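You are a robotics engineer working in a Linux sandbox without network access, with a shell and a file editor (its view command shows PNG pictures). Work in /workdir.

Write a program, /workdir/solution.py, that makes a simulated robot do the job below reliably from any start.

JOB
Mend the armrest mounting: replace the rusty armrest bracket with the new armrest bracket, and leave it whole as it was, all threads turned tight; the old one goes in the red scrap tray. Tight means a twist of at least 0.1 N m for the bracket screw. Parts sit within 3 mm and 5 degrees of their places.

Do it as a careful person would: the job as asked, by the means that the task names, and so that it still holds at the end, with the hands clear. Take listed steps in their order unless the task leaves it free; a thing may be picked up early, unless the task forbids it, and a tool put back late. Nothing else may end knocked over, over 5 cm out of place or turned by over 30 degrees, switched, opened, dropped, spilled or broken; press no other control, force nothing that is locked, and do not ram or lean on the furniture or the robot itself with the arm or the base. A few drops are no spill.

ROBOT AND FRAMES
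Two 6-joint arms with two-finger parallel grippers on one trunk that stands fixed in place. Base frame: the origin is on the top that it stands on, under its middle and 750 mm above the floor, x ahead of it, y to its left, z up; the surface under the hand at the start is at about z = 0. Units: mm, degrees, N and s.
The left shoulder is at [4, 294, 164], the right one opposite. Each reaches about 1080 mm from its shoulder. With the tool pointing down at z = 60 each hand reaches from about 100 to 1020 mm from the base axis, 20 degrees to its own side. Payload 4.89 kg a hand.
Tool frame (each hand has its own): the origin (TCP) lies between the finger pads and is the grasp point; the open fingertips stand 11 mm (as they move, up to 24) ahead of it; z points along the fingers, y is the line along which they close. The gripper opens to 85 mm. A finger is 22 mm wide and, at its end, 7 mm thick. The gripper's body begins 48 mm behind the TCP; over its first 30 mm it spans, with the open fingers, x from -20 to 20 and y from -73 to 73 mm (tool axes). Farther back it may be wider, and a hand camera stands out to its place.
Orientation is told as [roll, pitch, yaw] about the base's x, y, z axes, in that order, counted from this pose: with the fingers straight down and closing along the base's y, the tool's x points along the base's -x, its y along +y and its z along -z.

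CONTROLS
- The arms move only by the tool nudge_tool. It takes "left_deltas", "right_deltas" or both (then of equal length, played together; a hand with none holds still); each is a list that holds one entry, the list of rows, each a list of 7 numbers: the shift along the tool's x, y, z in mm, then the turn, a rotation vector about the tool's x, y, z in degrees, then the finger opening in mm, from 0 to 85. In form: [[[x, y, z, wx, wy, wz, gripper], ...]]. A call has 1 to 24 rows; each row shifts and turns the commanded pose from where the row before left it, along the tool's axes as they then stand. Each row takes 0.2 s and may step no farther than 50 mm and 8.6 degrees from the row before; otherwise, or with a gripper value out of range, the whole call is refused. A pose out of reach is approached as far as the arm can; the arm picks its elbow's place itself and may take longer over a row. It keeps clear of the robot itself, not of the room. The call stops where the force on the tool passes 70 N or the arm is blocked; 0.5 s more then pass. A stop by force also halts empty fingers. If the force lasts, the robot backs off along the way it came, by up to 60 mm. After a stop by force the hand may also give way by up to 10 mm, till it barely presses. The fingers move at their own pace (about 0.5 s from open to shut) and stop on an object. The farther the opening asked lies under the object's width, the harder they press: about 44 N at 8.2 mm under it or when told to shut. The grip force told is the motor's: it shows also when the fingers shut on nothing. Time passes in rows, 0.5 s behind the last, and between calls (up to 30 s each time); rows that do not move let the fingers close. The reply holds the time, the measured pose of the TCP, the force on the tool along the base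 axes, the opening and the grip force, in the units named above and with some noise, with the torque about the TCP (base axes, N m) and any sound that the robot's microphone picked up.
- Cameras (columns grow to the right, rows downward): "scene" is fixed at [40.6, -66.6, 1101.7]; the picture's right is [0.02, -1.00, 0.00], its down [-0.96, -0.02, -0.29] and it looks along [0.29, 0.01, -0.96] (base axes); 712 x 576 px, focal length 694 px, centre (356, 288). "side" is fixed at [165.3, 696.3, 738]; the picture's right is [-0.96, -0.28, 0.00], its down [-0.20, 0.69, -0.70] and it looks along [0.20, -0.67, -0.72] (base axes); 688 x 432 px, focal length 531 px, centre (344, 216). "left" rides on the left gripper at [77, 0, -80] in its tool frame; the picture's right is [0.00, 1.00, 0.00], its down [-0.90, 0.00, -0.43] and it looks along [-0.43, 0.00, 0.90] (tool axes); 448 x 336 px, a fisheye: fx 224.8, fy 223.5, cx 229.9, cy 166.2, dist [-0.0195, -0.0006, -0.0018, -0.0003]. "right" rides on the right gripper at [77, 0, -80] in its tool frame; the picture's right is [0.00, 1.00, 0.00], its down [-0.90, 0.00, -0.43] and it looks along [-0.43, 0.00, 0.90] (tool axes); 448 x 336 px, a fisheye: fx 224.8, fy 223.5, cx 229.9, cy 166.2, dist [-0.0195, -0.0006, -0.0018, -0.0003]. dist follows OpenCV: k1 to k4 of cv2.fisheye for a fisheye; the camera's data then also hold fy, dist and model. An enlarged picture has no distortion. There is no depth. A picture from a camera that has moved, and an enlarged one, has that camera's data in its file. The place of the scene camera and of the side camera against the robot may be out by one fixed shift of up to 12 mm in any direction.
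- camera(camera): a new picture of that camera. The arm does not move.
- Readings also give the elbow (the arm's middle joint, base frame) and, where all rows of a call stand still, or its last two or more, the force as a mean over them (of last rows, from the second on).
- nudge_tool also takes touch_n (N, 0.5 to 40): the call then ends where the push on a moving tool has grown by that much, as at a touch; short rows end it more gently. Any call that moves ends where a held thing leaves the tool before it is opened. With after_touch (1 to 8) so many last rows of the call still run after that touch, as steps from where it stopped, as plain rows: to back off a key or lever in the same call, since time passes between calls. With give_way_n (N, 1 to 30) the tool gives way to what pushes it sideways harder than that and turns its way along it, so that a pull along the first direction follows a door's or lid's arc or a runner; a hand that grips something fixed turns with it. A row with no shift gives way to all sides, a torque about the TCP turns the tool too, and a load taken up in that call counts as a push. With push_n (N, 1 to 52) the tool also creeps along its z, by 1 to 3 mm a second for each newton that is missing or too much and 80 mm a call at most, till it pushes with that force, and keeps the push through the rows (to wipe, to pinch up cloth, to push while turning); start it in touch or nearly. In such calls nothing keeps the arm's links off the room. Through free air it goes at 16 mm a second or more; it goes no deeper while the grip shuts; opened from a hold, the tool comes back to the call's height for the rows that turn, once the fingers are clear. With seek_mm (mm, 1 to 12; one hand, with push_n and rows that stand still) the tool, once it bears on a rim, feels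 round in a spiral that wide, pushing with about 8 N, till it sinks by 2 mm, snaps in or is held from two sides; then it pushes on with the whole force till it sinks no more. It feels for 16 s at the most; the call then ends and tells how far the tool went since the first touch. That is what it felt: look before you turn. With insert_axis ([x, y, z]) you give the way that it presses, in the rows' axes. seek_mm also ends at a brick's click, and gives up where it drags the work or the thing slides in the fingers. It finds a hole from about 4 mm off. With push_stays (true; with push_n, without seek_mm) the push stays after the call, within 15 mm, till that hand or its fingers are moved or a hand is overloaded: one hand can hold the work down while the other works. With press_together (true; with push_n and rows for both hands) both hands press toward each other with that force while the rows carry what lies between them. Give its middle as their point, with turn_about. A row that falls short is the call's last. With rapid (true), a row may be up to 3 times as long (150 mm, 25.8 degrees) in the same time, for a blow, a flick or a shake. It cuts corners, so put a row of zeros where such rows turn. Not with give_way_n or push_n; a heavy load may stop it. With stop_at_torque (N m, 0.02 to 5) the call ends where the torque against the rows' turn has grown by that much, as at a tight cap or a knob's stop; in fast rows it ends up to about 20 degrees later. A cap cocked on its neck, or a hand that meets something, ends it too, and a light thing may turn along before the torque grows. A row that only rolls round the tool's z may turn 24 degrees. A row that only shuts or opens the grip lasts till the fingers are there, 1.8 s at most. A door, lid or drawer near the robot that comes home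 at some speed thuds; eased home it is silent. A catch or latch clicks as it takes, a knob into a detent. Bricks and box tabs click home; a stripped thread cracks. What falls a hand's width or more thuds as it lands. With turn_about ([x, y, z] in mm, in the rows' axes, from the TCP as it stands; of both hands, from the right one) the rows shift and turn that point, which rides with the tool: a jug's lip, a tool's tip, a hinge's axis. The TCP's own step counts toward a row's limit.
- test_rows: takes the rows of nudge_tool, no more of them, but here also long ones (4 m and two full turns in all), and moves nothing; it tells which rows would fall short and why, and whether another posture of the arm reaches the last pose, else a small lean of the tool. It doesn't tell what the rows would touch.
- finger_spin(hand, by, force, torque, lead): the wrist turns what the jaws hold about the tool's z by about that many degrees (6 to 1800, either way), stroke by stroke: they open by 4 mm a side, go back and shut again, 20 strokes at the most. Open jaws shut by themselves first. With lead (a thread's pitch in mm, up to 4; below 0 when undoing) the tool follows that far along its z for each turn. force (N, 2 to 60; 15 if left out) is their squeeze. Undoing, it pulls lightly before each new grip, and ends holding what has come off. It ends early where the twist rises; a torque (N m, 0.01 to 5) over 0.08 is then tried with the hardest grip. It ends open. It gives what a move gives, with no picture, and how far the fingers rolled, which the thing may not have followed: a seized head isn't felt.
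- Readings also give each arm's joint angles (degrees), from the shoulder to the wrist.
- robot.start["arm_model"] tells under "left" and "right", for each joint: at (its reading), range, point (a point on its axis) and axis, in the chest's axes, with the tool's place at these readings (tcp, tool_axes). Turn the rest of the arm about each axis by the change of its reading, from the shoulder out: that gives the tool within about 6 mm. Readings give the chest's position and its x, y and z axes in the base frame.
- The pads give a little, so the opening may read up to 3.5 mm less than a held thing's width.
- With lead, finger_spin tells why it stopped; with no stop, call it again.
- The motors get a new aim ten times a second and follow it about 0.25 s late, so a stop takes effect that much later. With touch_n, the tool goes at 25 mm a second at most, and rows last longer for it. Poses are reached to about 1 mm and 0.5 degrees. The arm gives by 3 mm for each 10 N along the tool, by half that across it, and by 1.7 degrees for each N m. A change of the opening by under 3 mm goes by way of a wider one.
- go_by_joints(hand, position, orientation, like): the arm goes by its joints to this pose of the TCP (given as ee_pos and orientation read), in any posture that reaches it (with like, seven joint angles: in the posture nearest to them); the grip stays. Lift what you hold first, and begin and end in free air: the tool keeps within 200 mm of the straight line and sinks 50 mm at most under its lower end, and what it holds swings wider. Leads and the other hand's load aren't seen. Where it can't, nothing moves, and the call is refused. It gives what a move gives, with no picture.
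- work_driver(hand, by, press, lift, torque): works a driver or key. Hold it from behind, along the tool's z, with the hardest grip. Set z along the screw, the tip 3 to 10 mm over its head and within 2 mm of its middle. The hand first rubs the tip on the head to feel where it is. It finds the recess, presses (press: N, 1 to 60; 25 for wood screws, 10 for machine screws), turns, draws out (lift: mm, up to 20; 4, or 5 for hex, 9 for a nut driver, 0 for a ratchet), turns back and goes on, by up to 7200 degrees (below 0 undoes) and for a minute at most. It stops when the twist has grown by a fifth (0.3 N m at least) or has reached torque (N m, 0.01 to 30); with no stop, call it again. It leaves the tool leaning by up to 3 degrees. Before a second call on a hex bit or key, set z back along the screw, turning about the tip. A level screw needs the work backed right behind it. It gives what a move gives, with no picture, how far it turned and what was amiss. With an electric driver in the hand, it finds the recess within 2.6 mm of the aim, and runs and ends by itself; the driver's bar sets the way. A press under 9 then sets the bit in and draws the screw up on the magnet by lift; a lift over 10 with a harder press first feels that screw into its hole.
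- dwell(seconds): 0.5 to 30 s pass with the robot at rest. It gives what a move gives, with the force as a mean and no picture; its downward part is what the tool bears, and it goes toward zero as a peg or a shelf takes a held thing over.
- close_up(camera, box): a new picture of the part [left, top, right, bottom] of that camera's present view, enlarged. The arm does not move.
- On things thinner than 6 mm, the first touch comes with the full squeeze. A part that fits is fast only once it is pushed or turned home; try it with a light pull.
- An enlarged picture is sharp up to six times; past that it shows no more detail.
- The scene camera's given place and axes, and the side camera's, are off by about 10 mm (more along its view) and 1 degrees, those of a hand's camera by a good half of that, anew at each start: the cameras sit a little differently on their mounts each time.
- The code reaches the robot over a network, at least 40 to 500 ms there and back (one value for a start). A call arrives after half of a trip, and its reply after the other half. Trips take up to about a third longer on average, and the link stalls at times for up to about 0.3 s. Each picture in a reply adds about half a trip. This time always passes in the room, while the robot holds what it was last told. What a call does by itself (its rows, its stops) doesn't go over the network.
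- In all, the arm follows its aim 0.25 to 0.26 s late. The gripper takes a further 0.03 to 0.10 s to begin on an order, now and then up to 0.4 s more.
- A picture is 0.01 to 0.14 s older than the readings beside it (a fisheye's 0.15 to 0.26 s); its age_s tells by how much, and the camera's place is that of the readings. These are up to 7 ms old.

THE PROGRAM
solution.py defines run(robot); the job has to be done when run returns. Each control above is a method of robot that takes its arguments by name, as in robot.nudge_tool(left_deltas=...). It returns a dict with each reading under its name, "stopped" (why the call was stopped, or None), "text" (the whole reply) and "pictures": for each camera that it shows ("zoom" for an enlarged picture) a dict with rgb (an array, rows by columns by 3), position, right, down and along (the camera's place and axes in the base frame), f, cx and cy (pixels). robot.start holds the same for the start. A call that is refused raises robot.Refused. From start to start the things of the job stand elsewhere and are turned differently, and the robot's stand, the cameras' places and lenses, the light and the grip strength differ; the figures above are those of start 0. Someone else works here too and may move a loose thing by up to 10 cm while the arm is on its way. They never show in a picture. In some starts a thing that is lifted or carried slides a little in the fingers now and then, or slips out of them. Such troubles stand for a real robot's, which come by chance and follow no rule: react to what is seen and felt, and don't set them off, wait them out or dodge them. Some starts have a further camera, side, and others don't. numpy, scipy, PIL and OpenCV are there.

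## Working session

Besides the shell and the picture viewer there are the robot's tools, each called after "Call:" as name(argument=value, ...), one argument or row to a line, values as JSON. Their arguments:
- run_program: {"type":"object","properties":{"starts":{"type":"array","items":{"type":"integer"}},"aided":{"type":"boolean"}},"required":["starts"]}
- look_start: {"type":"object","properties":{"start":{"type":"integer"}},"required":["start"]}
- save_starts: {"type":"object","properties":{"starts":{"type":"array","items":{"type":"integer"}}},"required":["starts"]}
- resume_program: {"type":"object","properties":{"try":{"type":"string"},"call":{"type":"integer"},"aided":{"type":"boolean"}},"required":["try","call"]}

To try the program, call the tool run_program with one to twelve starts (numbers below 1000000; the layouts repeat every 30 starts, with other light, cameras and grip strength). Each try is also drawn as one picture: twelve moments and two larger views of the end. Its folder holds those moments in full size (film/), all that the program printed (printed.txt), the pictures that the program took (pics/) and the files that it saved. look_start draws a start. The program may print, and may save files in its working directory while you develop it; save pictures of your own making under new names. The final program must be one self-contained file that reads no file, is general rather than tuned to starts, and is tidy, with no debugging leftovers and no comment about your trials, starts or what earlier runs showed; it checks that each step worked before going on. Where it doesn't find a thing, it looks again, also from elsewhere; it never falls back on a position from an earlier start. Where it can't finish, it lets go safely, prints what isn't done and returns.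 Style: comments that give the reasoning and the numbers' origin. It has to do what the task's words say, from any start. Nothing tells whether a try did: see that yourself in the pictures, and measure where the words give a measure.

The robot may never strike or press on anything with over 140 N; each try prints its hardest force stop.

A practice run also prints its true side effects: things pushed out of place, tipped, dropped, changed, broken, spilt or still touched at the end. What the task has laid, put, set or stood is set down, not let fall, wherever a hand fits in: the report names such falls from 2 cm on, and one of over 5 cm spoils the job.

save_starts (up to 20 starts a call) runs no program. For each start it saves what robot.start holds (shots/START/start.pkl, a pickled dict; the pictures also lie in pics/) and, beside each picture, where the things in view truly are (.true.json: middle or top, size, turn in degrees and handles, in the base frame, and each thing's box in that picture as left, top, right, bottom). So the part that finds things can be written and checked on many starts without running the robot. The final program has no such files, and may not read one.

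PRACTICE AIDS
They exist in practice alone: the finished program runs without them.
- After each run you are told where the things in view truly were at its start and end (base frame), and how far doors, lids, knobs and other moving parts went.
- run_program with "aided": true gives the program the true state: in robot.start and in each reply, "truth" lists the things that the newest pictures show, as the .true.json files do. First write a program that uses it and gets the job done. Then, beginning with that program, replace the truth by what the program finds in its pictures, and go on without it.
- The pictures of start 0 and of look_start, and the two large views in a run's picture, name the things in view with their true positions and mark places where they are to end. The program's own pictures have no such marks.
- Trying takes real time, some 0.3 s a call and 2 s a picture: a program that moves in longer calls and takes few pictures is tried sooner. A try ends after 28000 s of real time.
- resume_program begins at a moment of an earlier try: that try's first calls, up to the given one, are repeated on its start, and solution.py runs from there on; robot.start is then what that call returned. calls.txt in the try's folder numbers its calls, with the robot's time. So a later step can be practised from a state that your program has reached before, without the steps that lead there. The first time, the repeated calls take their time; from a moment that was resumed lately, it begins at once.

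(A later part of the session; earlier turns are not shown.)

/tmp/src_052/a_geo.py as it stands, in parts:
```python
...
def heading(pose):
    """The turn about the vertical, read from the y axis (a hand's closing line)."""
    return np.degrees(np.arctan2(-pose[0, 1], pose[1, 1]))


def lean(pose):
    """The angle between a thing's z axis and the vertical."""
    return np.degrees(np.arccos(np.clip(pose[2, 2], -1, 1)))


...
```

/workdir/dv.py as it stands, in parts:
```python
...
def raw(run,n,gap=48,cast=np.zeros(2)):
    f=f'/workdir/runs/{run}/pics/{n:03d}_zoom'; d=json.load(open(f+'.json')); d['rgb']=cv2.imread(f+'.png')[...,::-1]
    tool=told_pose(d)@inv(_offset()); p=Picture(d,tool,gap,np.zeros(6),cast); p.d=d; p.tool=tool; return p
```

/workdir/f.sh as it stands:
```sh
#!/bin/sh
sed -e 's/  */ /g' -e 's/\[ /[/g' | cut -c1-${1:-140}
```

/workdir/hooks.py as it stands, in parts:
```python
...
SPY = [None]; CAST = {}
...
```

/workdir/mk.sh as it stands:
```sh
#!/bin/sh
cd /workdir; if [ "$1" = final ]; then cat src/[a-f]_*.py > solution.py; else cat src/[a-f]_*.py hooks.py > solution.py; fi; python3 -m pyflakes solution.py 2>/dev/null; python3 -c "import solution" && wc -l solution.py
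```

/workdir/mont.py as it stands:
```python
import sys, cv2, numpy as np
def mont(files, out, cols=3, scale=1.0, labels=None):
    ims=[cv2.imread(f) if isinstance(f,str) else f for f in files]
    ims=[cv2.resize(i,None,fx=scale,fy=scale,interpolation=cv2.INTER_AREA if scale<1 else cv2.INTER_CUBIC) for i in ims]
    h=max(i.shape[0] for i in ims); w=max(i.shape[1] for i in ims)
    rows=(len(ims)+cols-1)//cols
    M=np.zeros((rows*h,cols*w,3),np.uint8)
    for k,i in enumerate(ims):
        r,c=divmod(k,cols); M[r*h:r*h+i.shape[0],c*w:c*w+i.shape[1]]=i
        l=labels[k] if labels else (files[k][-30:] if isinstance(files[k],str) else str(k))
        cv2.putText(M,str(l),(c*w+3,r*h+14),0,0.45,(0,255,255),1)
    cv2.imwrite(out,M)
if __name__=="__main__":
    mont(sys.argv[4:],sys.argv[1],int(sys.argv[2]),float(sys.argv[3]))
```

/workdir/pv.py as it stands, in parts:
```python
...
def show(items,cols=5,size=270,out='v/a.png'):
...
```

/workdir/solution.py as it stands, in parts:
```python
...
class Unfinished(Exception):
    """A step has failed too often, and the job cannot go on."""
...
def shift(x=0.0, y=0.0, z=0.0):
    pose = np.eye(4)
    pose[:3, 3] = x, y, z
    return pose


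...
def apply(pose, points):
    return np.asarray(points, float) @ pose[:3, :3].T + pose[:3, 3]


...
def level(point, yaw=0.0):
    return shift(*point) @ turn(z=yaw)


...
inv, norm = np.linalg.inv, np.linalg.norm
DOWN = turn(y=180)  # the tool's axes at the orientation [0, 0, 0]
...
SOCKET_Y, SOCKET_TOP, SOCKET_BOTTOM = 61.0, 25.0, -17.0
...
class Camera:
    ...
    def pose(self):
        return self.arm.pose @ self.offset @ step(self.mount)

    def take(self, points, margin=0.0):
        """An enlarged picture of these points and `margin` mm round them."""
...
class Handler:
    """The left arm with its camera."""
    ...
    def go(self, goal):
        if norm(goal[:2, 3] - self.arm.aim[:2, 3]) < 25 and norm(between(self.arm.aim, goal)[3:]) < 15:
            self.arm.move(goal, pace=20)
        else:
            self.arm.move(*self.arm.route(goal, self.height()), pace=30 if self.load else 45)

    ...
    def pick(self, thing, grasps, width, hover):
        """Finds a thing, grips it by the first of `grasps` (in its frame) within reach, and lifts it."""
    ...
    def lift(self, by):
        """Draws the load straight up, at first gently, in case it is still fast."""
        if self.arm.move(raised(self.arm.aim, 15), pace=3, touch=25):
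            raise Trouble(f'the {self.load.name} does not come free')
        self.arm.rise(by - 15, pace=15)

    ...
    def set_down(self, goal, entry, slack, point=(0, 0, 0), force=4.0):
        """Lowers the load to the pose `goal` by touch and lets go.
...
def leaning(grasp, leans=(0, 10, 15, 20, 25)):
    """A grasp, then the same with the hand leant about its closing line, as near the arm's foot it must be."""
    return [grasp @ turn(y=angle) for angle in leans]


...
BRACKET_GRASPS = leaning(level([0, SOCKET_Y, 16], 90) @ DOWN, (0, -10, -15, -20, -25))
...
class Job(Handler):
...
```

```bash
cd /workdir; cat pv.py; for s in 222 226 231 223; do echo $s; ls runs/052_start$s/pics | grep png | wc -l; ls runs/052_start$s/film; done; tail -45 runs/052_start222/calls.txt | tr '\n' ';'
```

```text
"""pv.py run:n run:n ... : draws logged fits (n with a trailing r: raw)"""
import sys
from dv import *
def show(items,cols=5,size=270,out='v/a.png'):
    ims=[]
    for item in items:
        if ':' in item: r,item=item.split(':'); a,b=r.split('_'); run=f'runs/{a}_start{b}'; LOG=pickle.load(open(run+'/log.pkl','rb'))
        raw=item.endswith('r'); n=int(item.rstrip('r'))
        p=load(f'{run}/p{n:03d}.pkl'); it=[]
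        for l in LOG:
            if l['n']==n and not raw:
                for T,nm in l['screens']:
                    if nm: p.behind(globals()[nm[0]],T)
                it.append((globals()[l['shape']],l['pose'] if l['pose'] is not None else l['guesses'][0]))
        ims.append(draw(p,it,size/max(p.rgb.shape)))
    mont(ims,out,cols,1,items)
if __name__=='__main__': show(sys.argv[1:])
222
77
00_0s.png
01_25s.png
02_54s.png
03_78s.png
04_100s.png
05_130s.png
06_158s.png
07_200s.png
08_253s.png
09_319s.png
10_394s.png
11_478s.png
226
71
00_0s.png
01_26s.png
02_53s.png
03_77s.png
04_102s.png
05_132s.png
06_158s.png
07_203s.png
08_254s.png
09_315s.png
10_388s.png
11_478s.png
231
65
00_0s.png
01_26s.png
02_49s.png
03_77s.png
04_100s.png
05_130s.png
06_164s.png
07_209s.png
08_263s.png
09_328s.png
10_410s.png
11_499s.png
223
176
00_0s.png
01_39s.png
02_75s.png
03_112s.png
04_164s.png
05_233s.png
06_320s.png
07_446s.png
08_616s.png
09_721s.png
10_843s.png
11_980s.png
290 413.8 s nudge_tool;291 415.3 s nudge_tool;292 416.9 s nudge_tool;293 418.0 s nudge_tool;294 419.8 s nudge_tool;295 419.9 s close_up;296 420.6 s test_rows;297 426.2 s nudge_tool;298 427.1 s nudge_tool;299 427.2 s close_up;300 427.9 s test_rows;301 429.7 s nudge_tool;302 429.7 s close_up;303 430.5 s test_rows;304 433.1 s nudge_tool;305 433.1 s close_up;306 433.8 s close_up;307 434.5 s test_rows;308 434.6 s test_rows;309 434.6 s test_rows;310 437.2 s nudge_tool;311 437.3 s close_up;312 438.0 s test_rows;313 441.3 s nudge_tool;314 441.4 s close_up;315 442.2 s test_rows;316 444.6 s nudge_tool;317 444.6 s close_up;318 445.3 s test_rows;319 448.7 s nudge_tool;320 448.7 s close_up;321 449.5 s test_rows;322 454.8 s nudge_tool;323 456.4 s nudge_tool;324 456.5 s close_up;325 457.2 s close_up;326 457.9 s test_rows;327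 460.5 s nudge_tool;328 460.5 s close_up;329 466.7 s nudge_tool;330 469.9 s nudge_tool;331 473.3 s nudge_tool;332 474.2 s nudge_tool;333 476.2 s nudge_tool;334 477.8 s nudge_tool;
```

View /workdir/runs/052_start226/film.png

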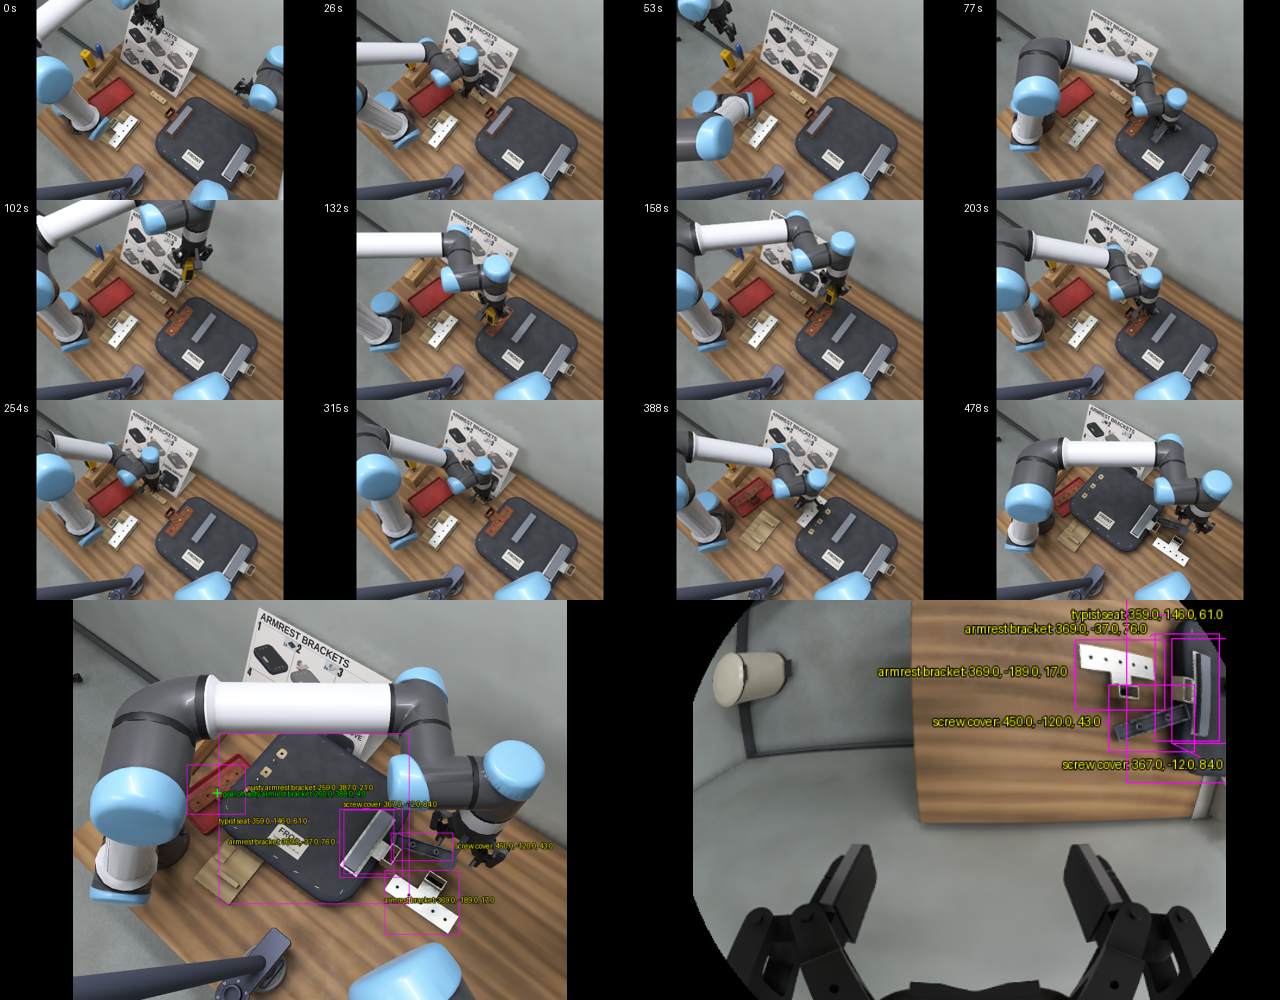

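```bash
cd /workdir; cat > rv.py <<'E'
"""rv.py run first last [size]: raw pictures of a final run"""
import sys
from dv import *
run=sys.argv[1]; a,b=int(sys.argv[2]),int(sys.argv[3]); size=int(sys.argv[4]) if len(sys.argv)>4 else 250
times=[l.split()[:2] for l in open(f'runs/{run}/calls.txt') if 'close_up' in l]
F=sorted(glob.glob(f'runs/{run}/pics/*_zoom.png')); ims=[];L=[]
for k,f in enumerate(F):
    if a<=k<=b:
        n=int(f.split('/')[-1][:3]); p=raw(run,n); im=cv2.imread(f); z=size/max(im.shape); ims.append(cv2.resize(im,None,fx=z,fy=z,interpolation=cv2.INTER_AREA)); L.append(f'{n} c{times[k][0]} t{times[k][1]}')
        print(k,n,times[k],p.tool[:3,3].round(),round(heading(p.tool)),round(180-lean(p.tool)))
mont(ims,'v/a.png',int(sys.argv[5]) if len(sys.argv)>5 else 6,1,L)
E
python3 rv.py 052_start226 47 64
```

```text
47 250 ['215', '321.2'] [412. 154.  73.] 0 0
48 253 ['218', '325.7'] [354.  64. 135.] 90 0
49 265 ['229', '342.7'] [248. 308. 216.] -98 1
50 266 ['230', '343.2'] [248. 308. 216.] -98 1
51 270 ['234', '347.2'] [258. 351.  77.] -99 8
52 283 ['246', '366.4'] [305. 384. 282.] 0 0
53 287 ['249', '368.2'] [308. 409. 282.] 0 0
54 290 ['252', '374.7'] [149. 255.  93.] 94 9
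55 301 ['262', '388.1'] [355. 113. 135.] 90 15
56 303 ['264', '390.2'] [356.  64. 117.] 90 15
57 330 ['290', '421.0'] [355. 117. 134.] 89 13
58 334 ['294', '428.4'] [483.   4. 422.] 0 0
59 338 ['297', '431.0'] [458. -30. 421.] 0 0
60 341 ['300', '434.6'] [588. 101. 422.] 0 0
61 344 ['303', '438.0'] [459. 178. 422.] 0 0
62 347 ['306', '441.3'] [329. 102. 423.] 0 0
63 352 ['311', '446.0'] [588. -93. 421.] 0 0
64 355 ['314', '449.8'] [ 377. -198.  423.] 0 0
```

View /workdir/v/a.png

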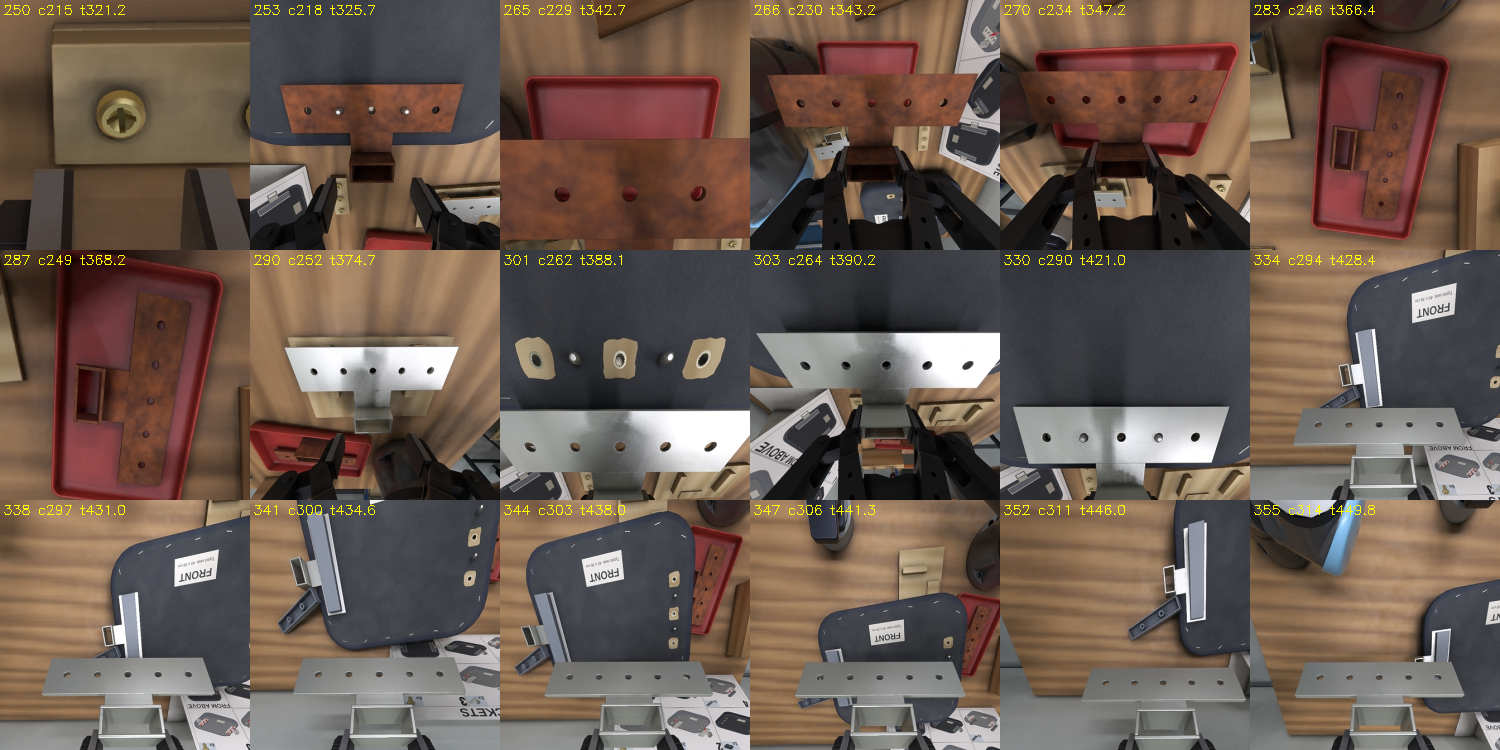

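```bash
cd /workdir; python3 rv.py 052_start231 51 64 250 7; cp v/a.png v/b.png;  python3 rv.py 052_start222 52 65 250 7; python3 -c "
import cv2,numpy as np
cv2.imwrite('/workdir/v/a.png',np.vstack([cv2.imread('/workdir/v/b.png'),cv2.imread('/workdir/v/a.png')]))"
```

```text
51 260 ['222', '370.7'] [309. 427. 264.] 0 0
52 263 ['225', '375.6'] [264. 221.  93.] 51 0
53 273 ['234', '388.8'] [404. 115. 137.] 90 0
54 276 ['237', '392.5'] [405.  67. 119.] 90 0
55 279 ['240', '397.5'] [405. 117. 134.] 90 0
56 281 ['242', '400.6'] [404.  66. 123.] 90 0
57 309 ['268', '436.6'] [402. 104. 143.] 91 24
58 311 ['270', '439.3'] [405.  51. 129.] 91 24
59 314 ['273', '444.6'] [404. 102. 145.] 91 24
60 316 ['275', '447.3'] [406.  53. 127.] 91 24
52 259 ['224', '326.1'] [308. 417. 264.] 0 0
53 262 ['227', '331.2'] [235. 240.  93.] 106 1
54 272 ['236', '342.7'] [406. 118. 136.] 89 0
55 274 ['238', '344.7'] [405.  65. 122.] 90 1
56 302 ['265', '373.6'] [405. 124. 140.] 90 16
57 316 ['278', '393.6'] [437.  84.  87.] 61 1
58 321 ['282', '399.6'] [410.  33. 420.] 0 0
59 322 ['283', '402.9'] [410.  33. 420.] 0 0
60 325 ['286', '408.7'] [433. 161. 172.] 91 18
61 335 ['295', '419.9'] [405. 116. 137.] 90 0
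62 339 ['299', '427.2'] [533.   6. 422.] 0 0
63 342 ['302', '429.7'] [457. -30. 423.] 0 0
64 345 ['305', '433.1'] [590. 100. 420.] 0 1
65 346 ['306', '433.8'] [590. 100. 420.] 0 1
```

View /workdir/v/a.png

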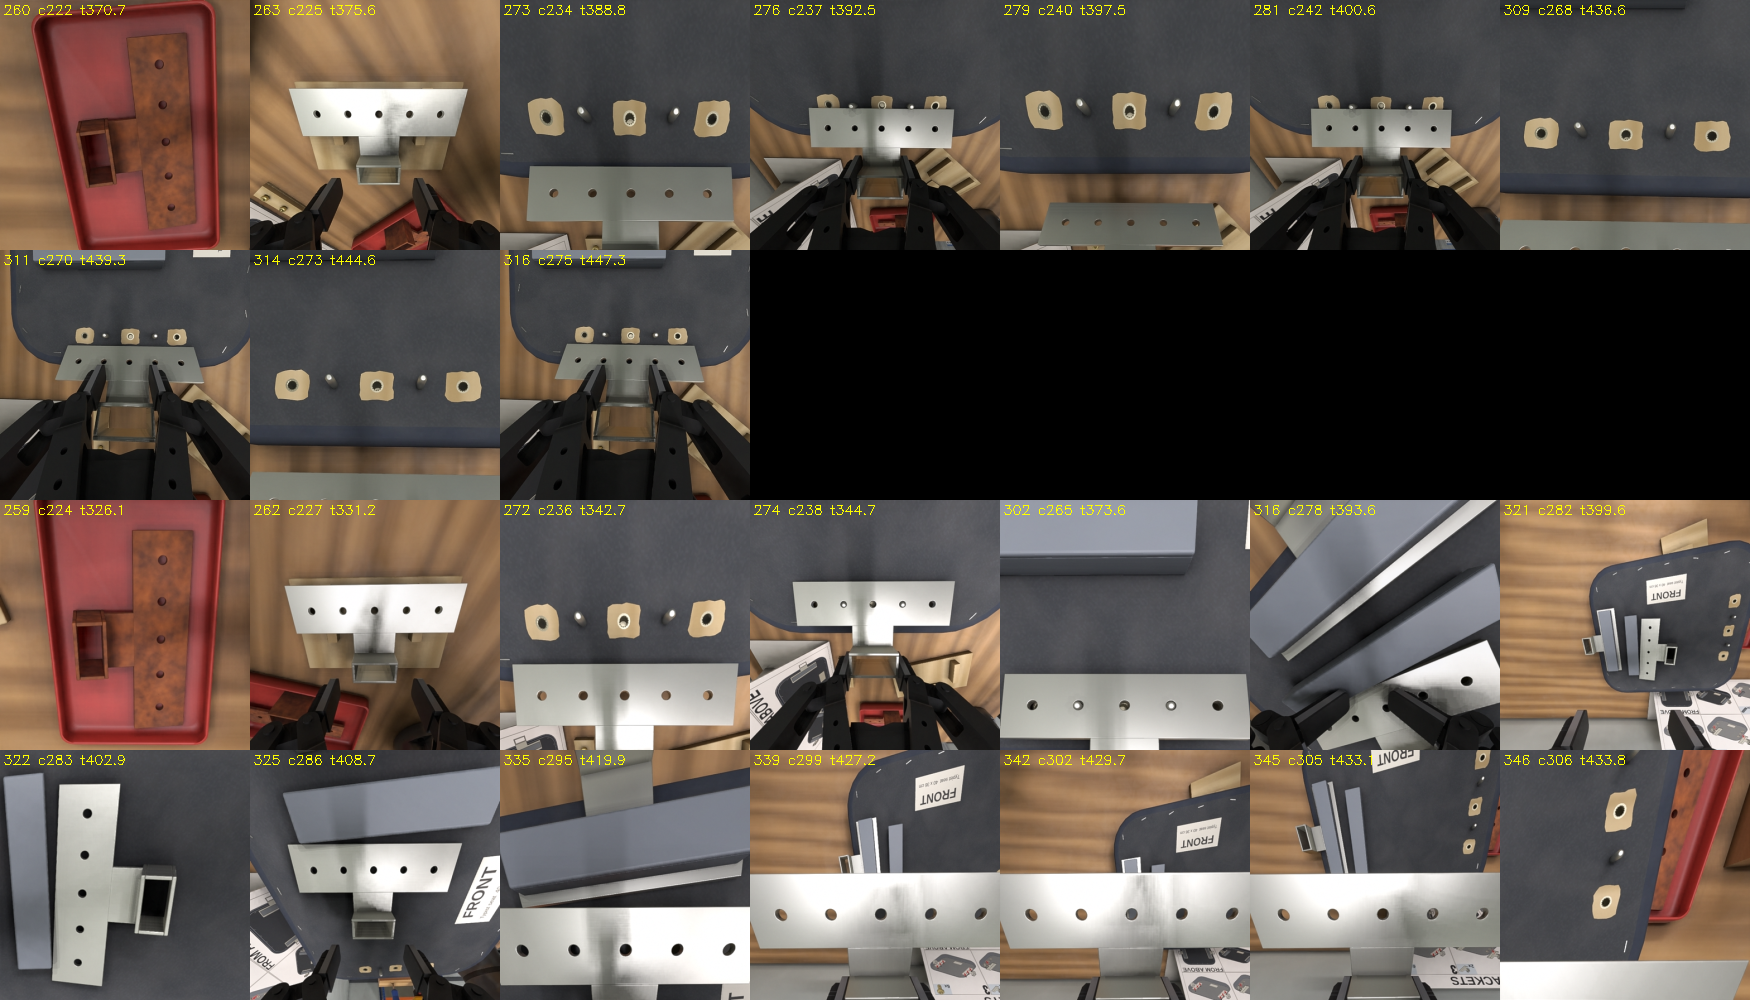

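```bash
cd /workdir; cat > x12.py <<'E'

# experiment: how the bracket sits in the fingers while it is carried
def tell(self, tag):
    self.camera.take((self.arm.pose @ self.grip)[:3, 3], 100)
    T = [t for t in SPY[0].truth if t['name'] == 'armrest bracket' and t['centre'][1] > -250]
    c = apply(inv(self.arm.pose), T[0]['centre']) if T else None
    print('  HOLD', tag, 't', SPY[0].last['t'], 'centre', c, 'tilt', T[0].get('tilt') if T else None, 'lean %.0f' % (180 - lean(self.arm.pose)), 'gap', self.arm.gap, 'Fg', SPY[0].last['left_gripper_force'], 'F', self.arm.force, 'T', self.arm.torque)
def trial(self, k):
    if self.attempt: raise Unfinished('enough')
    if k % 2: G, w = leaning(level([0, SOCKET_Y, 25.5], 0) @ DOWN, (0, 10, 15)), 26
    else: G, w = BRACKET_GRASPS, 48
    self.pick(self.new, G, w, 45); home = self.new.pose; print('  GRASP', w)
    self.tell('shut'); self.lift(35); self.tell('lifted')
    m = self.mount.pose
    for off in ((0, 50, 65), (0, 0, 50), (0, 50, 65), (0, 0, 50)):
        self.go(m @ shift(*off) @ inv(self.grip)); self.tell('carried')
    self.set_down(home, 15, 8)
def steps(self):
    yield 'b', self.get_bearings
    for k in range(4): yield 'trial', self.trial, k
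Job.steps, Job.trial, Job.tell = steps, trial, tell
E
./mk.sh; cat x12.py >> solution.py
```

```text
1725 solution.py
```

Call:
run_program(
  starts=[222,226,231,218],
  aided=true,
)

```text
start 222: the program ran to its end; ended at 125 s after 102 calls; force stops 0; side effects: none; picture: runs/053_start222/film.png
truly, at the start (base frame, mm): armrest bracket middle [246.0, 204.0, 37.0], turned -74.0 degrees; armrest bracket middle [405.0, -330.0, 79.0], turned 90.0 degrees; screw cover middle [405.0, 5.0, 84.0], turned -90.0 degrees; screw cover middle [405.0, -305.0, 84.0], turned -90.0 degrees; rusty armrest bracket middle [405.0, 30.0, 79.0], turned -90.0 degrees; scrap top [327.0, 393.0, 4.0], turned -90.0 degrees; seat leaflet middle [595.0, 306.0, 133.0], turned -90.0 degrees; typist seat middle [405.0, -150.0, 43.0], turned -90.0 degrees; screw block middle [465.0, 190.0, 6.0], turned -90.0 degrees; red scrap tray middle [327.0, 393.0, 13.0], turned -90.0 degrees; bracket rest middle [246.0, 204.0, 14.0], turned -74.0 degrees; cross screwdriver middle [325.0, 536.0, 101.0], turned 3.0 degrees; electric cross screwdriver middle [241.0, 532.0, 159.0], turned 3.0 degrees
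truly, at the end (base frame, mm): armrest bracket middle [425.0, -225.0, 87.0], turned -90.0 degrees; armrest bracket middle [405.0, -330.0, 79.0], turned 90.0 degrees; screw cover middle [405.0, 5.0, 84.0], turned -90.0 degrees; screw cover middle [405.0, -305.0, 84.0], turned -90.0 degrees; rusty armrest bracket middle [405.0, 30.0, 79.0], turned -90.0 degrees; scrap top [327.0, 393.0, 4.0], turned -90.0 degrees; typist seat middle [405.0, -150.0, 43.0], turned -90.0 degrees
truly, parts that move: way bar (green end pushed in: it drives in; red: o slides from -5 (shut) to 5 (open) mm: -5 at the start, -5 to -5 on the way, -5 at the end; electric cross screwdriver shaft turns from 0 (shut) to 360 (open) degrees: 0 at the start, 0 to 0 on the way, 0 at the end
trouble: the new bracket does not show in the fingers as it should   [t 111, call 96]
stopped: enough   [t 114, call 97]
not done: trial; trial; trial   [t 114, call 97]

start 226: the program ran to its end; ended at 170 s after 129 calls; force stops 0; side effects: none; picture: runs/053_start226/film.png
truly, at the start (base frame, mm): armrest bracket middle [153.0, 222.0, 37.0], turned -86.0 degrees; armrest bracket middle [355.0, -330.0, 79.0], turned 90.0 degrees; screw cover middle [355.0, 5.0, 84.0], turned -90.0 degrees; screw cover middle [355.0, -305.0, 84.0], turned -90.0 degrees; rusty armrest bracket middle [355.0, 30.0, 79.0], turned -90.0 degrees; scrap top [260.0, 388.0, 4.0], turned -98.0 degrees; seat leaflet middle [572.0, 324.0, 133.0], turned -90.0 degrees; typist seat middle [355.0, -150.0, 43.0], turned -90.0 degrees; cross screwdriver middle [380.0, 555.0, 101.0], turned 8.0 degrees; electric cross screwdriver middle [297.0, 543.0, 159.0], turned 8.0 degrees; screw block middle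 [415.0, 190.0, 6.0], turned -90.0 degrees; way bar (green end pushed in: it drives in; red: o middle [296.0, 548.0, 108.0], slid to -5.0 (shut -5.0, open 5.0); tool block middle [339.0, 548.0, 35.0], turned 8.0 degrees; electric cross screwdriver shaft middle [297.0, 543.0, 55.0], turned to 0.0 degrees (shut 0.0, open 360.0); red scrap tray middle [260.0, 388.0, 13.0], turned -98.0 degrees
truly, at the end (base frame, mm): armrest bracket middle [153.0, 222.0, 37.0], turned -86.0 degrees; armrest bracket middle [355.0, -330.0, 79.0], turned 90.0 degrees; screw cover middle [355.0, 5.0, 84.0], turned -90.0 degrees; screw cover middle [355.0, -305.0, 84.0], turned -90.0 degrees; rusty armrest bracket middle [355.0, 30.0, 79.0], turned -90.0 degrees; scrap top [260.0, 388.0, 4.0], turned -98.0 degrees; typist seat middle [355.0, -150.0, 43.0], turned -90.0 degrees
truly, parts that move: way bar (green end pushed in: it drives in; red: o slides from -5 (shut) to 5 (open) mm: -5 at the start, -5 to -5 on the way, -5 at the end; electric cross screwdriver shaft turns from 0 (shut) to 360 (open) degrees: 0 at the start, 0 to 0 on the way, 0 at the end
stopped: the new bracket was not found within reach   [t 163, call 128]
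not done: trial; trial; trial   [t 163, call 128]

start 231: the program ran to its end; ended at 147 s after 100 calls; force stops 0; side effects: none; picture: runs/053_start231/film.png
truly, at the start (base frame, mm): armrest bracket middle [243.0, 194.0, 37.0], turned -129.0 degrees; armrest bracket middle [405.0, -330.0, 79.0], turned 90.0 degrees; screw cover middle [405.0, 5.0, 84.0], turned -90.0 degrees; screw cover middle [405.0, -305.0, 84.0], turned -90.0 degrees; rusty armrest bracket middle [405.0, 30.0, 79.0], turned -90.0 degrees; scrap top [339.0, 405.0, 4.0], turned -85.0 degrees; seat leaflet middle [609.0, 345.0, 133.0], turned -90.0 degrees; screw block middle [465.0, 190.0, 6.0], turned -90.0 degrees; typist seat middle [405.0, -150.0, 43.0], turned -90.0 degrees; cross screwdriver middle [407.0, 555.0, 101.0], turned -1.0 degrees; red scrap tray middle [339.0, 405.0, 13.0], turned -85.0 degrees; electric cross screwdriver middle [323.0, 557.0, 159.0], turned -1.0 degrees; way bar (green end pushed in: it drives in; red: o middle [323.0, 562.0, 108.0], slid to -5.0 (shut -5.0, open 5.0); tool block middle [366.0, 556.0, 35.0], turned -1.0 degrees
truly, at the end (base frame, mm): armrest bracket middle [429.0, -224.0, 87.0], turned -90.0 degrees; armrest bracket middle [405.0, -330.0, 79.0], turned 90.0 degrees; screw cover middle [405.0, 5.0, 84.0], turned -90.0 degrees; screw cover middle [405.0, -305.0, 84.0], turned -90.0 degrees; rusty armrest bracket middle [405.0, 30.0, 79.0], turned -90.0 degrees; scrap top [339.0, 405.0, 4.0], turned -85.0 degrees; typist seat middle [405.0, -150.0, 43.0], turned -90.0 degrees
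truly, parts that move: way bar (green end pushed in: it drives in; red: o slides from -5 (shut) to 5 (open) mm: -5 at the start, -5 to -5 on the way, -5 at the end; electric cross screwdriver shaft turns from 0 (shut) to 360 (open) degrees: 0 at the start, 0 to 0 on the way, 0 at the end
trouble: the new bracket does not show in the fingers as it should   [t 131, call 94]
stopped: enough   [t 134, call 95]
not done: trial; trial; trial   [t 134, call 95]

start 218: the program ran to its end; ended at 125 s after 103 calls; force stops 0; side effects: none; picture: runs/053_start218/film.png
truly, at the start (base frame, mm): armrest bracket middle [206.0, 109.0, 37.0], turned -98.0 degrees; armrest bracket middle [355.0, -380.0, 79.0], turned 90.0 degrees; screw cover middle [355.0, -45.0, 84.0], turned -90.0 degrees; screw cover middle [355.0, -355.0, 84.0], turned -90.0 degrees; rusty armrest bracket middle [355.0, -20.0, 79.0], turned -90.0 degrees; scrap top [289.0, 337.0, 4.0], turned -94.0 degrees; seat leaflet middle [561.0, 327.0, 133.0], turned -93.0 degrees; screw block middle [415.0, 140.0, 6.0], turned -90.0 degrees; cross screwdriver middle [335.0, 482.0, 101.0], turned 3.0 degrees; typist seat middle [355.0, -200.0, 43.0], turned -90.0 degrees; electric cross screwdriver middle [251.0, 478.0, 159.0], turned 3.0 degrees
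truly, at the end (base frame, mm): armrest bracket middle [378.0, -278.0, 87.0], turned -89.0 degrees; armrest bracket middle [355.0, -380.0, 79.0], turned 90.0 degrees; screw cover middle [355.0, -45.0, 84.0], turned -90.0 degrees; screw cover middle [355.0, -355.0, 84.0], turned -90.0 degrees; rusty armrest bracket middle [355.0, -20.0, 79.0], turned -90.0 degrees; scrap top [289.0, 337.0, 4.0], turned -94.0 degrees; typist seat middle [355.0, -200.0, 43.0], turned -90.0 degrees
truly, parts that move: way bar (green end pushed in: it drives in; red: o slides from -5 (shut) to 5 (open) mm: -5 at the start, -5 to -5 on the way, -5 at the end; electric cross screwdriver shaft turns from 0 (shut) to 360 (open) degrees: 0 at the start, 0 to 0 on the way, 0 at the end
trouble: the new bracket does not show in the fingers as it should   [t 111, call 97]
stopped: enough   [t 114, call 98]
not done: trial; trial; trial   [t 114, call 98]
```

```bash
cd /workdir; for s in 222 226 231 218; do echo == $s; grep -E "HOLD|GRASP|trouble|NEW|release" runs/053_start$s/dev.txt | sed -n '2,$p' | ./f.sh 125; done
```

```text
== 222
 p019 NEW OK [252.7 180.4 33.3] 15.8 [0.91, 0.91] [1.0, 1.0] err [-0.1 0.5 -0.2] tilt 0/1
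 GRASP 48
 HOLD shut t 61.0 centre [36. 0.5 11.7] tilt 0 lean 1 gap 48.0 Fg 26.9 F [1.1, 0.4, 0.6] T [0.14, 0.09, -0.04]
 HOLD lifted t 63.8 centre [36.5 0.3 11.6] tilt 1 lean 1 gap 48.0 Fg 26.8 F [0.4, 0.2, -4.0] T [0.17, 0.06, 0.01]
 HOLD carried t 66.9 centre [36.4 0.2 11.6] tilt 2 lean 0 gap 48.0 Fg 26.4 F [0.3, 0.7, -4.3] T [0.2, -0.01, 0.0]
 HOLD carried t 68.6 centre [36.7 0.1 11.9] tilt 2 lean 0 gap 48.0 Fg 26.8 F [-0.5, 0.0, -4.4] T [0.16, -0.01, 0.02]
 HOLD carried t 70.2 centre [36.7 -0.2 12.4] tilt 2 lean 0 gap 48.0 Fg 26.6 F [0.3, 0.5, -5.6] T [0.18, 0.01, -0.01]
 HOLD carried t 71.9 centre [36.1 -0.3 12.1] tilt 2 lean 0 gap 48.0 Fg 27.0 F [-0.3, 0.1, -4.6] T [0.18, 0.01, 0.03]
 p026 NEW OK [253.4 180.6 60.8] 16.0 [0.91, 0.91] [1.0, 1.0] err [-0.5 0.6 0.1] tilt 1/1
 release: off [1. -0.3 1.4 -0. -0. -0.1]
 p027 NEW OK [254.4 180.2 34. ] 15.9 [0.86, 0.86] [1.0, 1.0] err [0.5 1.2 1. ] tilt 0/0
 GRASP 26
 HOLD shut t 96.6 centre [1.1 -35.8 23.1] tilt 0 lean 0 gap 26.1 Fg 26.4 F [0.5, -0.4, -0.4] T [-0.09, 0.13, 0.08]
 HOLD lifted t 99.5 centre [1.7 -35.7 22.5] tilt 0 lean 0 gap 26.1 Fg 26.8 F [-0.3, 0.6, -3.5] T [0.17, 0.04, -0.01]
 HOLD carried t 102.9 centre [1. -36.1 22.9] tilt 0 lean 0 gap 26.1 Fg 26.9 F [-0.2, -0.2, -4.8] T [0.19, -0.02, 0.0]
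 HOLD carried t 104.6 centre [1.9 -35.8 23.3] tilt 0 lean 0 gap 26.1 Fg 26.7 F [-0.2, 0.6, -4.8] T [0.19, 0.01, 0.0]
 HOLD carried t 106.3 centre [1.7 -36.4 22.7] tilt 0 lean 0 gap 26.1 Fg 26.7 F [0.0, 0.1, -6.1] T [0.2, -0.01, 0.02]
 HOLD carried t 107.9 centre [1.1 -35.5 23. ] tilt 0 lean 0 gap 26.1 Fg 27.1 F [0.6, -0.6, -3.9] T [0.2, 0.0, -0.01]
 p034 NEW NONE [251.9 178.4 60.8] 15.9 [0.44, 0.46] [0.1, 0.0] err [-16. 58.4 0.9] tilt 0/0
trouble: the new bracket does not show in the fingers as it should [t 111, call 96]
 release: off [-0. 0. 0. -0. 0. -0.]
== 226
 p019 NEW OK [154. 196.6 33.3] 4.5 [0.86, 0.88] [1.0, 1.0] err [-1. -0.5 -0.1] tilt 0/1
 GRASP 48
 HOLD shut t 66.8 centre [37.8 -0.4 1.5] tilt 0 lean 14 gap 48.0 Fg 37.8 F [-1.9, -0.4, 0.8] T [0.04, -0.13, -0.09]
 HOLD lifted t 70.0 centre [37.7 -0.4 1.1] tilt 0 lean 14 gap 48.0 Fg 38.4 F [0.1, -0.7, -4.4] T [0.17, 0.02, 0.02]
 HOLD carried t 73.6 centre [37.4 0.5 2. ] tilt 1 lean 15 gap 48.0 Fg 39.1 F [0.4, 0.9, -4.4] T [0.19, 0.0, 0.01]
 HOLD carried t 75.4 centre [37.2 0. 2.3] tilt 2 lean 15 gap 48.0 Fg 39.4 F [-0.8, 0.8, -4.6] T [0.21, 0.02, -0.01]
 HOLD carried t 77.2 centre [37.5 -0.5 2.5] tilt 2 lean 15 gap 48.0 Fg 39.1 F [1.0, 0.5, -4.9] T [0.18, 0.03, -0.01]
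 HOLD carried t 79.0 centre [37.8 0.1 2.2] tilt 2 lean 15 gap 48.0 Fg 38.8 F [0.5, -0.4, -5.0] T [0.16, 0.0, 0.03]
 p026 NEW OK [152.9 196.2 58.5] 4.9 [0.91, 0.91] [1.0, 1.0] err [-1.3 -1. 0.9] tilt 1/1
 release: off [-0.5 -0.2 0.8 -0.1 0.2 -0.1]
 p028 NEW OK [154.3 195.4 31.4] 4.4 [0.91, 0.91] [1.0, 1.0] err [-0.7 -1.6 -2.1] tilt 0/1
 p030 NEW OK [153.5 195.3 32. ] 4.4 [0.81, 0.81] [1.0, 1.0] err [-1.4 -1.7 -1.3] tilt 0/1
 p032 NEW OK [153.9 194.5 31.8] 4.5 [0.85, 0.85] [1.0, 1.0] err [-1. -2.5 -1.6] tilt 0/1
 p034 NEW NONE [507.7 191.4 8.9] -97.1 [0.25, 0.4] [1.0, 1.0] err [378.5 -33.6 -20. ] tilt 0/9
 p036 NEW OK [152.4 195.1 30.7] 4.7 [0.92, 0.92] [1.0, 1.0] err [-2.6 -1.9 -2.6] tilt 0/1
 p038 NEW NONE [534.4 387.9 8.9] 76.3 [0.33, 0.35] [1.0, 1.0] err [358.1 171.6 -20. ] tilt 0/9
 p039 NEW NONE [587.3 202.2 8.9] -97.1 [0.29, 0.37] [1.0, 1.0] err [458.2 -22.7 -20. ] tilt 0/9
 p041 NEW NONE [495.5 361.6 33. ] -89.5 [0.45, 0.45] [1.0, 1.0] err [367.5 139.8 0. ] tilt 0/0
 p042 NEW NONE [496.5 411.8 33. ] -89.5 [0.43, 0.43] [1.0, 1.0] err [368.5 190. 0. ] tilt 0/0
 p043 NEW NONE [729.6 403.2 78.9] 166.7 [0.17, 0.24] [1.0, 1.0] err [571.1 157.9 50. ] tilt 0/9
 p045 NEW NONE [369.3 -320. 33. ] -180.0 [0.44, 0.46] [1.0, 1.0] err [14.3 -15. -42. ] tilt 0/0
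 p046 NEW NONE [370.8 -316.4 33. ] -180.0 [0.44, 0.45] [1.0, 1.0] err [15.8 -11.4 -42. ] tilt 0/0
 p047 NEW NONE [198.9 -172.8 33. ] -89.5 [0.48, 0.48] [1.0, 1.0] err [-131.1 157.4 -42. ] tilt 0/0
 p049 NEW NONE [355.3 -305.8 78.9] -180.0 [0.55, 0.55] [1.0, 1.0] err [0.3 0.2 8. ] tilt 0/9
 p050 NEW NONE [357.6 -307.2 78.9] -180.0 [0.54, 0.54] [1.0, 1.0] err [2.6 -1.2 8. ] tilt 0/9
 p051 NEW NONE [348.7 -326.9 33. ] -176.2 [0.35, 0.52] [1.0, 1.0] err [-4.7 -21.8 -42. ] tilt 0/0
== 231
 p018 NEW OK [227.4 175.6 32.9] -39.0 [0.92, 0.92] [1.0, 1.0] err [0.2 1. -0.2] tilt 0/0
 GRASP 48
 HOLD shut t 71.4 centre [36.9 -0.3 13.6] tilt 0 lean 1 gap 48.1 Fg 26.4 F [-0.7, 1.4, 0.7] T [-0.09, -0.12, -0.03]
 HOLD lifted t 75.0 centre [36.8 0.5 12.7] tilt 1 lean 0 gap 48.1 Fg 27.1 F [0.0, 0.1, -5.4] T [0.16, -0.12, 0.0]
 HOLD carried t 78.3 centre [36.9 0.1 14.6] tilt 2 lean 0 gap 48.1 Fg 26.4 F [-0.2, 0.0, -3.8] T [0.19, 0.03, 0.01]
 HOLD carried t 80.5 centre [36.7 -0.6 14.8] tilt 2 lean 1 gap 48.1 Fg 26.8 F [-0.1, 0.4, -4.6] T [0.19, 0.04, 0.0]
 HOLD carried t 82.7 centre [37. -0. 14.7] tilt 2 lean 0 gap 48.1 Fg 26.5 F [0.1, 0.2, -4.6] T [0.19, -0.07, 0.03]
 HOLD carried t 84.9 centre [36.2 0.1 14.7] tilt 2 lean 0 gap 48.1 Fg 27.7 F [0.3, 0.7, -4.9] T [0.21, 0.04, -0.03]
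 p025 NEW OK [227.8 175.7 58.6] -39.2 [0.97, 0.97] [1.0, 1.0] err [0.5 0.9 -0.5] tilt 2/2
 release: off [0.4 -0.3 -0. 0.1 0.2 0.3]
 p026 NEW OK [227.6 175.9 32.8] -38.8 [0.92, 0.92] [1.0, 1.0] err [0.3 0.4 -0.2] tilt 0/0
 GRASP 26
 HOLD shut t 112.9 centre [-1.1 -36.3 21.6] tilt 0 lean 0 gap 25.9 Fg 26.7 F [-2.3, 0.2, 2.5] T [0.23, 0.01, 0.02]
 HOLD lifted t 116.5 centre [-1.9 -35.8 22.1] tilt 0 lean 0 gap 25.9 Fg 26.9 F [0.3, -0.5, -4.1] T [0.12, -0.11, -0.01]
 HOLD carried t 120.3 centre [-1.4 -35.8 22.3] tilt 1 lean 0 gap 25.9 Fg 27.1 F [-0.6, -0.3, -4.6] T [0.2, 0.01, 0.01]
 HOLD carried t 122.5 centre [-1.6 -35.6 22.1] tilt 0 lean 0 gap 25.9 Fg 27.0 F [-0.3, 0.3, -4.1] T [0.18, 0.02, 0.03]
 HOLD carried t 124.7 centre [-1.8 -36.4 22. ] tilt 1 lean 1 gap 25.9 Fg 26.7 F [0.0, 0.5, -4.6] T [0.19, 0.0, 0.0]
 HOLD carried t 126.8 centre [-1.8 -36.3 22.1] tilt 1 lean 0 gap 25.9 Fg 26.4 F [-0.3, 0.6, -4.9] T [0.19, -0.01, -0.01]
 p033 NEW NONE [226.2 174.4 59.4] -38.6 [0.41, 0.51] [0.0, 0.0] err [36.7 47.9 0.4] tilt 1/0
trouble: the new bracket does not show in the fingers as it should [t 131, call 94]
 release: off [0. 0. 0. -0. -0. -0.]
== 218
 p018 NEW OK [203.6 84.4 33.1] -8.0 [0.87, 0.88] [1.0, 1.0] err [1.1 0.2 -0.3] tilt 0/1
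 GRASP 48
 HOLD shut t 62.1 centre [37.4 0. 11.8] tilt 0 lean 1 gap 48.1 Fg 26.4 F [0.3, 1.3, 3.1] T [0.03, 0.26, -0.01]
 HOLD lifted t 65.2 centre [37.4 -0.4 11.7] tilt 1 lean 1 gap 48.1 Fg 25.1 F [0.3, 0.0, -5.1] T [0.18, -0.07, -0.01]
 HOLD carried t 68.0 centre [36.9 -0. 11.9] tilt 2 lean 0 gap 48.1 Fg 25.8 F [-0.1, 0.5, -5.0] T [0.22, 0.0, -0.01]
 HOLD carried t 69.7 centre [36.8 0.3 12.4] tilt 2 lean 0 gap 48.1 Fg 26.4 F [0.0, 0.5, -4.6] T [0.2, -0.01, -0.01]
 HOLD carried t 71.4 centre [37.2 -0.3 12.6] tilt 2 lean 0 gap 48.1 Fg 25.9 F [-0.4, 0.2, -4.3] T [0.21, -0.02, 0.0]
 HOLD carried t 73.0 centre [36.9 -0.2 12.6] tilt 2 lean 0 gap 48.1 Fg 25.5 F [0.1, 0.4, -5.0] T [0.2, -0.02, -0.02]
 p025 NEW OK [205.3 85.9 61.3] -8.3 [0.9, 0.9] [1.0, 1.0] err [0.9 0.6 -0.2] tilt 1/1
 release: off [1.4 -1.2 0.9 -0.2 0.1 -0.2]
 p026 NEW OK [204.6 83. 32.9] -8.1 [0.86, 0.86] [1.0, 1.0] err [0.1 0.7 -0.1] tilt 0/0
 GRASP 26
 HOLD shut t 96.9 centre [0.5 -36.2 20.7] tilt 0 lean 0 gap 26.1 Fg 26.1 F [0.1, -0.5, 0.4] T [-0.04, 0.02, -0.01]
 HOLD lifted t 99.7 centre [1. -36. 20.5] tilt 1 lean 0 gap 26.1 Fg 25.7 F [1.0, 0.1, -5.0] T [0.18, 0.03, 0.0]
 HOLD carried t 102.8 centre [0.6 -36.3 20.9] tilt 0 lean 0 gap 26.1 Fg 25.6 F [-0.1, -0.6, -4.8] T [0.21, 0.0, 0.0]
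 HOLD carried t 104.5 centre [0.8 -36.1 20.8] tilt 0 lean 0 gap 26.1 Fg 26.1 F [0.4, -0.2, -4.7] T [0.16, 0.0, 0.0]
 HOLD carried t 106.2 centre [1.5 -36.2 21.2] tilt 1 lean 0 gap 26.1 Fg 25.9 F [0.8, -0.6, -4.1] T [0.19, -0.01, 0.01]
 HOLD carried t 107.8 centre [1.2 -35.6 20.4] tilt 1 lean 0 gap 26.1 Fg 25.6 F [-0.1, 0.5, -4.2] T [0.18, -0.01, -0.02]
 p033 NEW NONE [204.9 82.5 61.2] -7.9 [0.31, 0.49] [0.0, 0.0] err [8.3 60.4 -0.6] tilt 16/2
trouble: the new bracket does not show in the fingers as it should [t 111, call 97]
 release: off [-0. 0. -0. 0. 0. -0.]
```

```bash
cd /workdir; python3 -c "
import pv
pv.show(['053_222:27','29r','31r','34r','34','053_218:33r'],3,440)"
```

```text
(no output)
```

View /workdir/v/a.png

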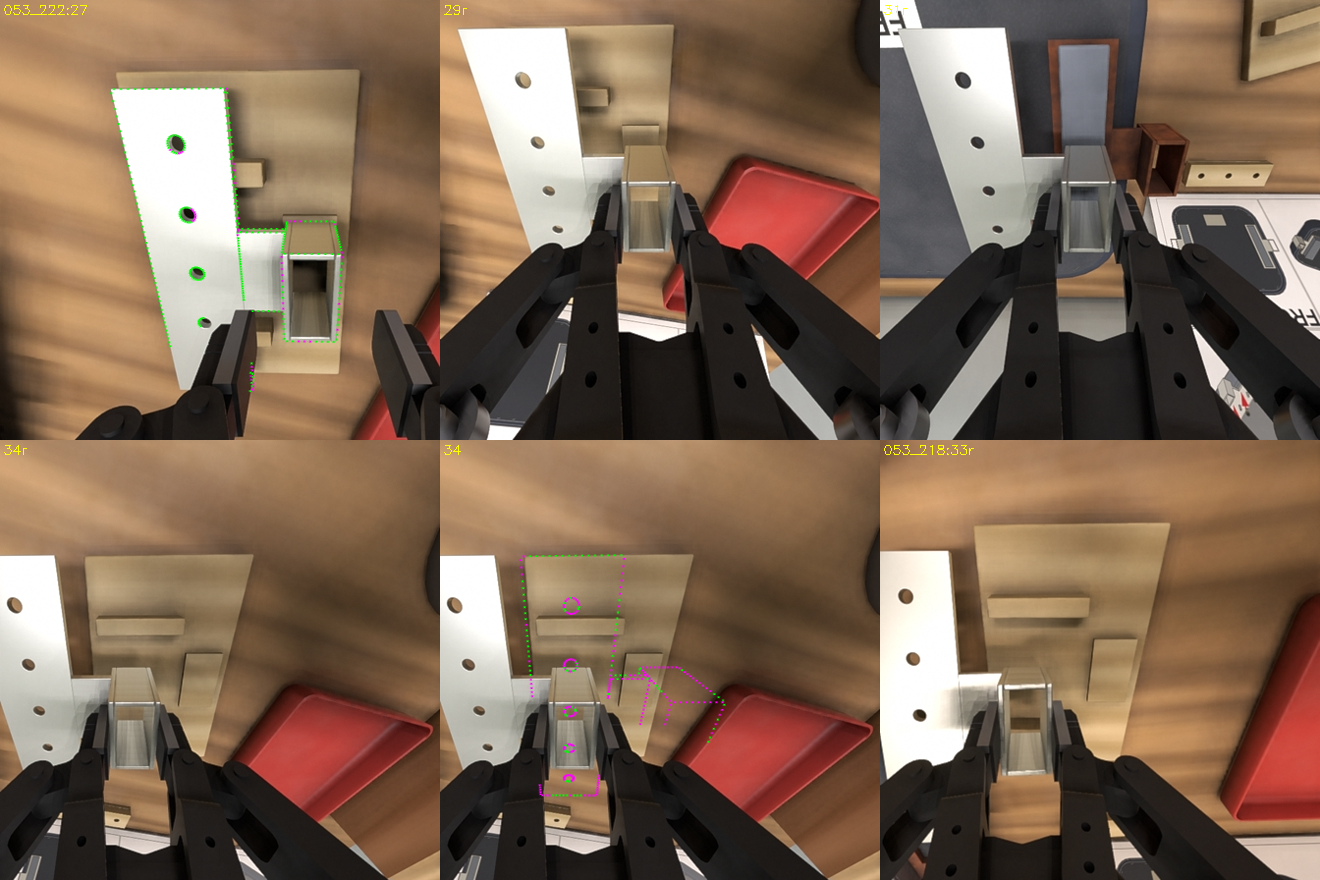

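```bash
cd /workdir; ./mk.sh; cat >> solution.py <<'E'
_persist = Handler.persist
def persist(self, action, *a, tries=9): return _persist(self, action, *a, tries=9 if action.__name__ not in ('fit_new', 'scrap_rusty') else 1)
Handler.persist = persist
_steps = Job.steps
def steps(self): return list(_steps(self))[:11]
Job.steps = steps
Job.give_up = lambda self: self.camera.take(self.mount.pose[:3, 3], 100)
E
```

```text
1725 solution.py
```

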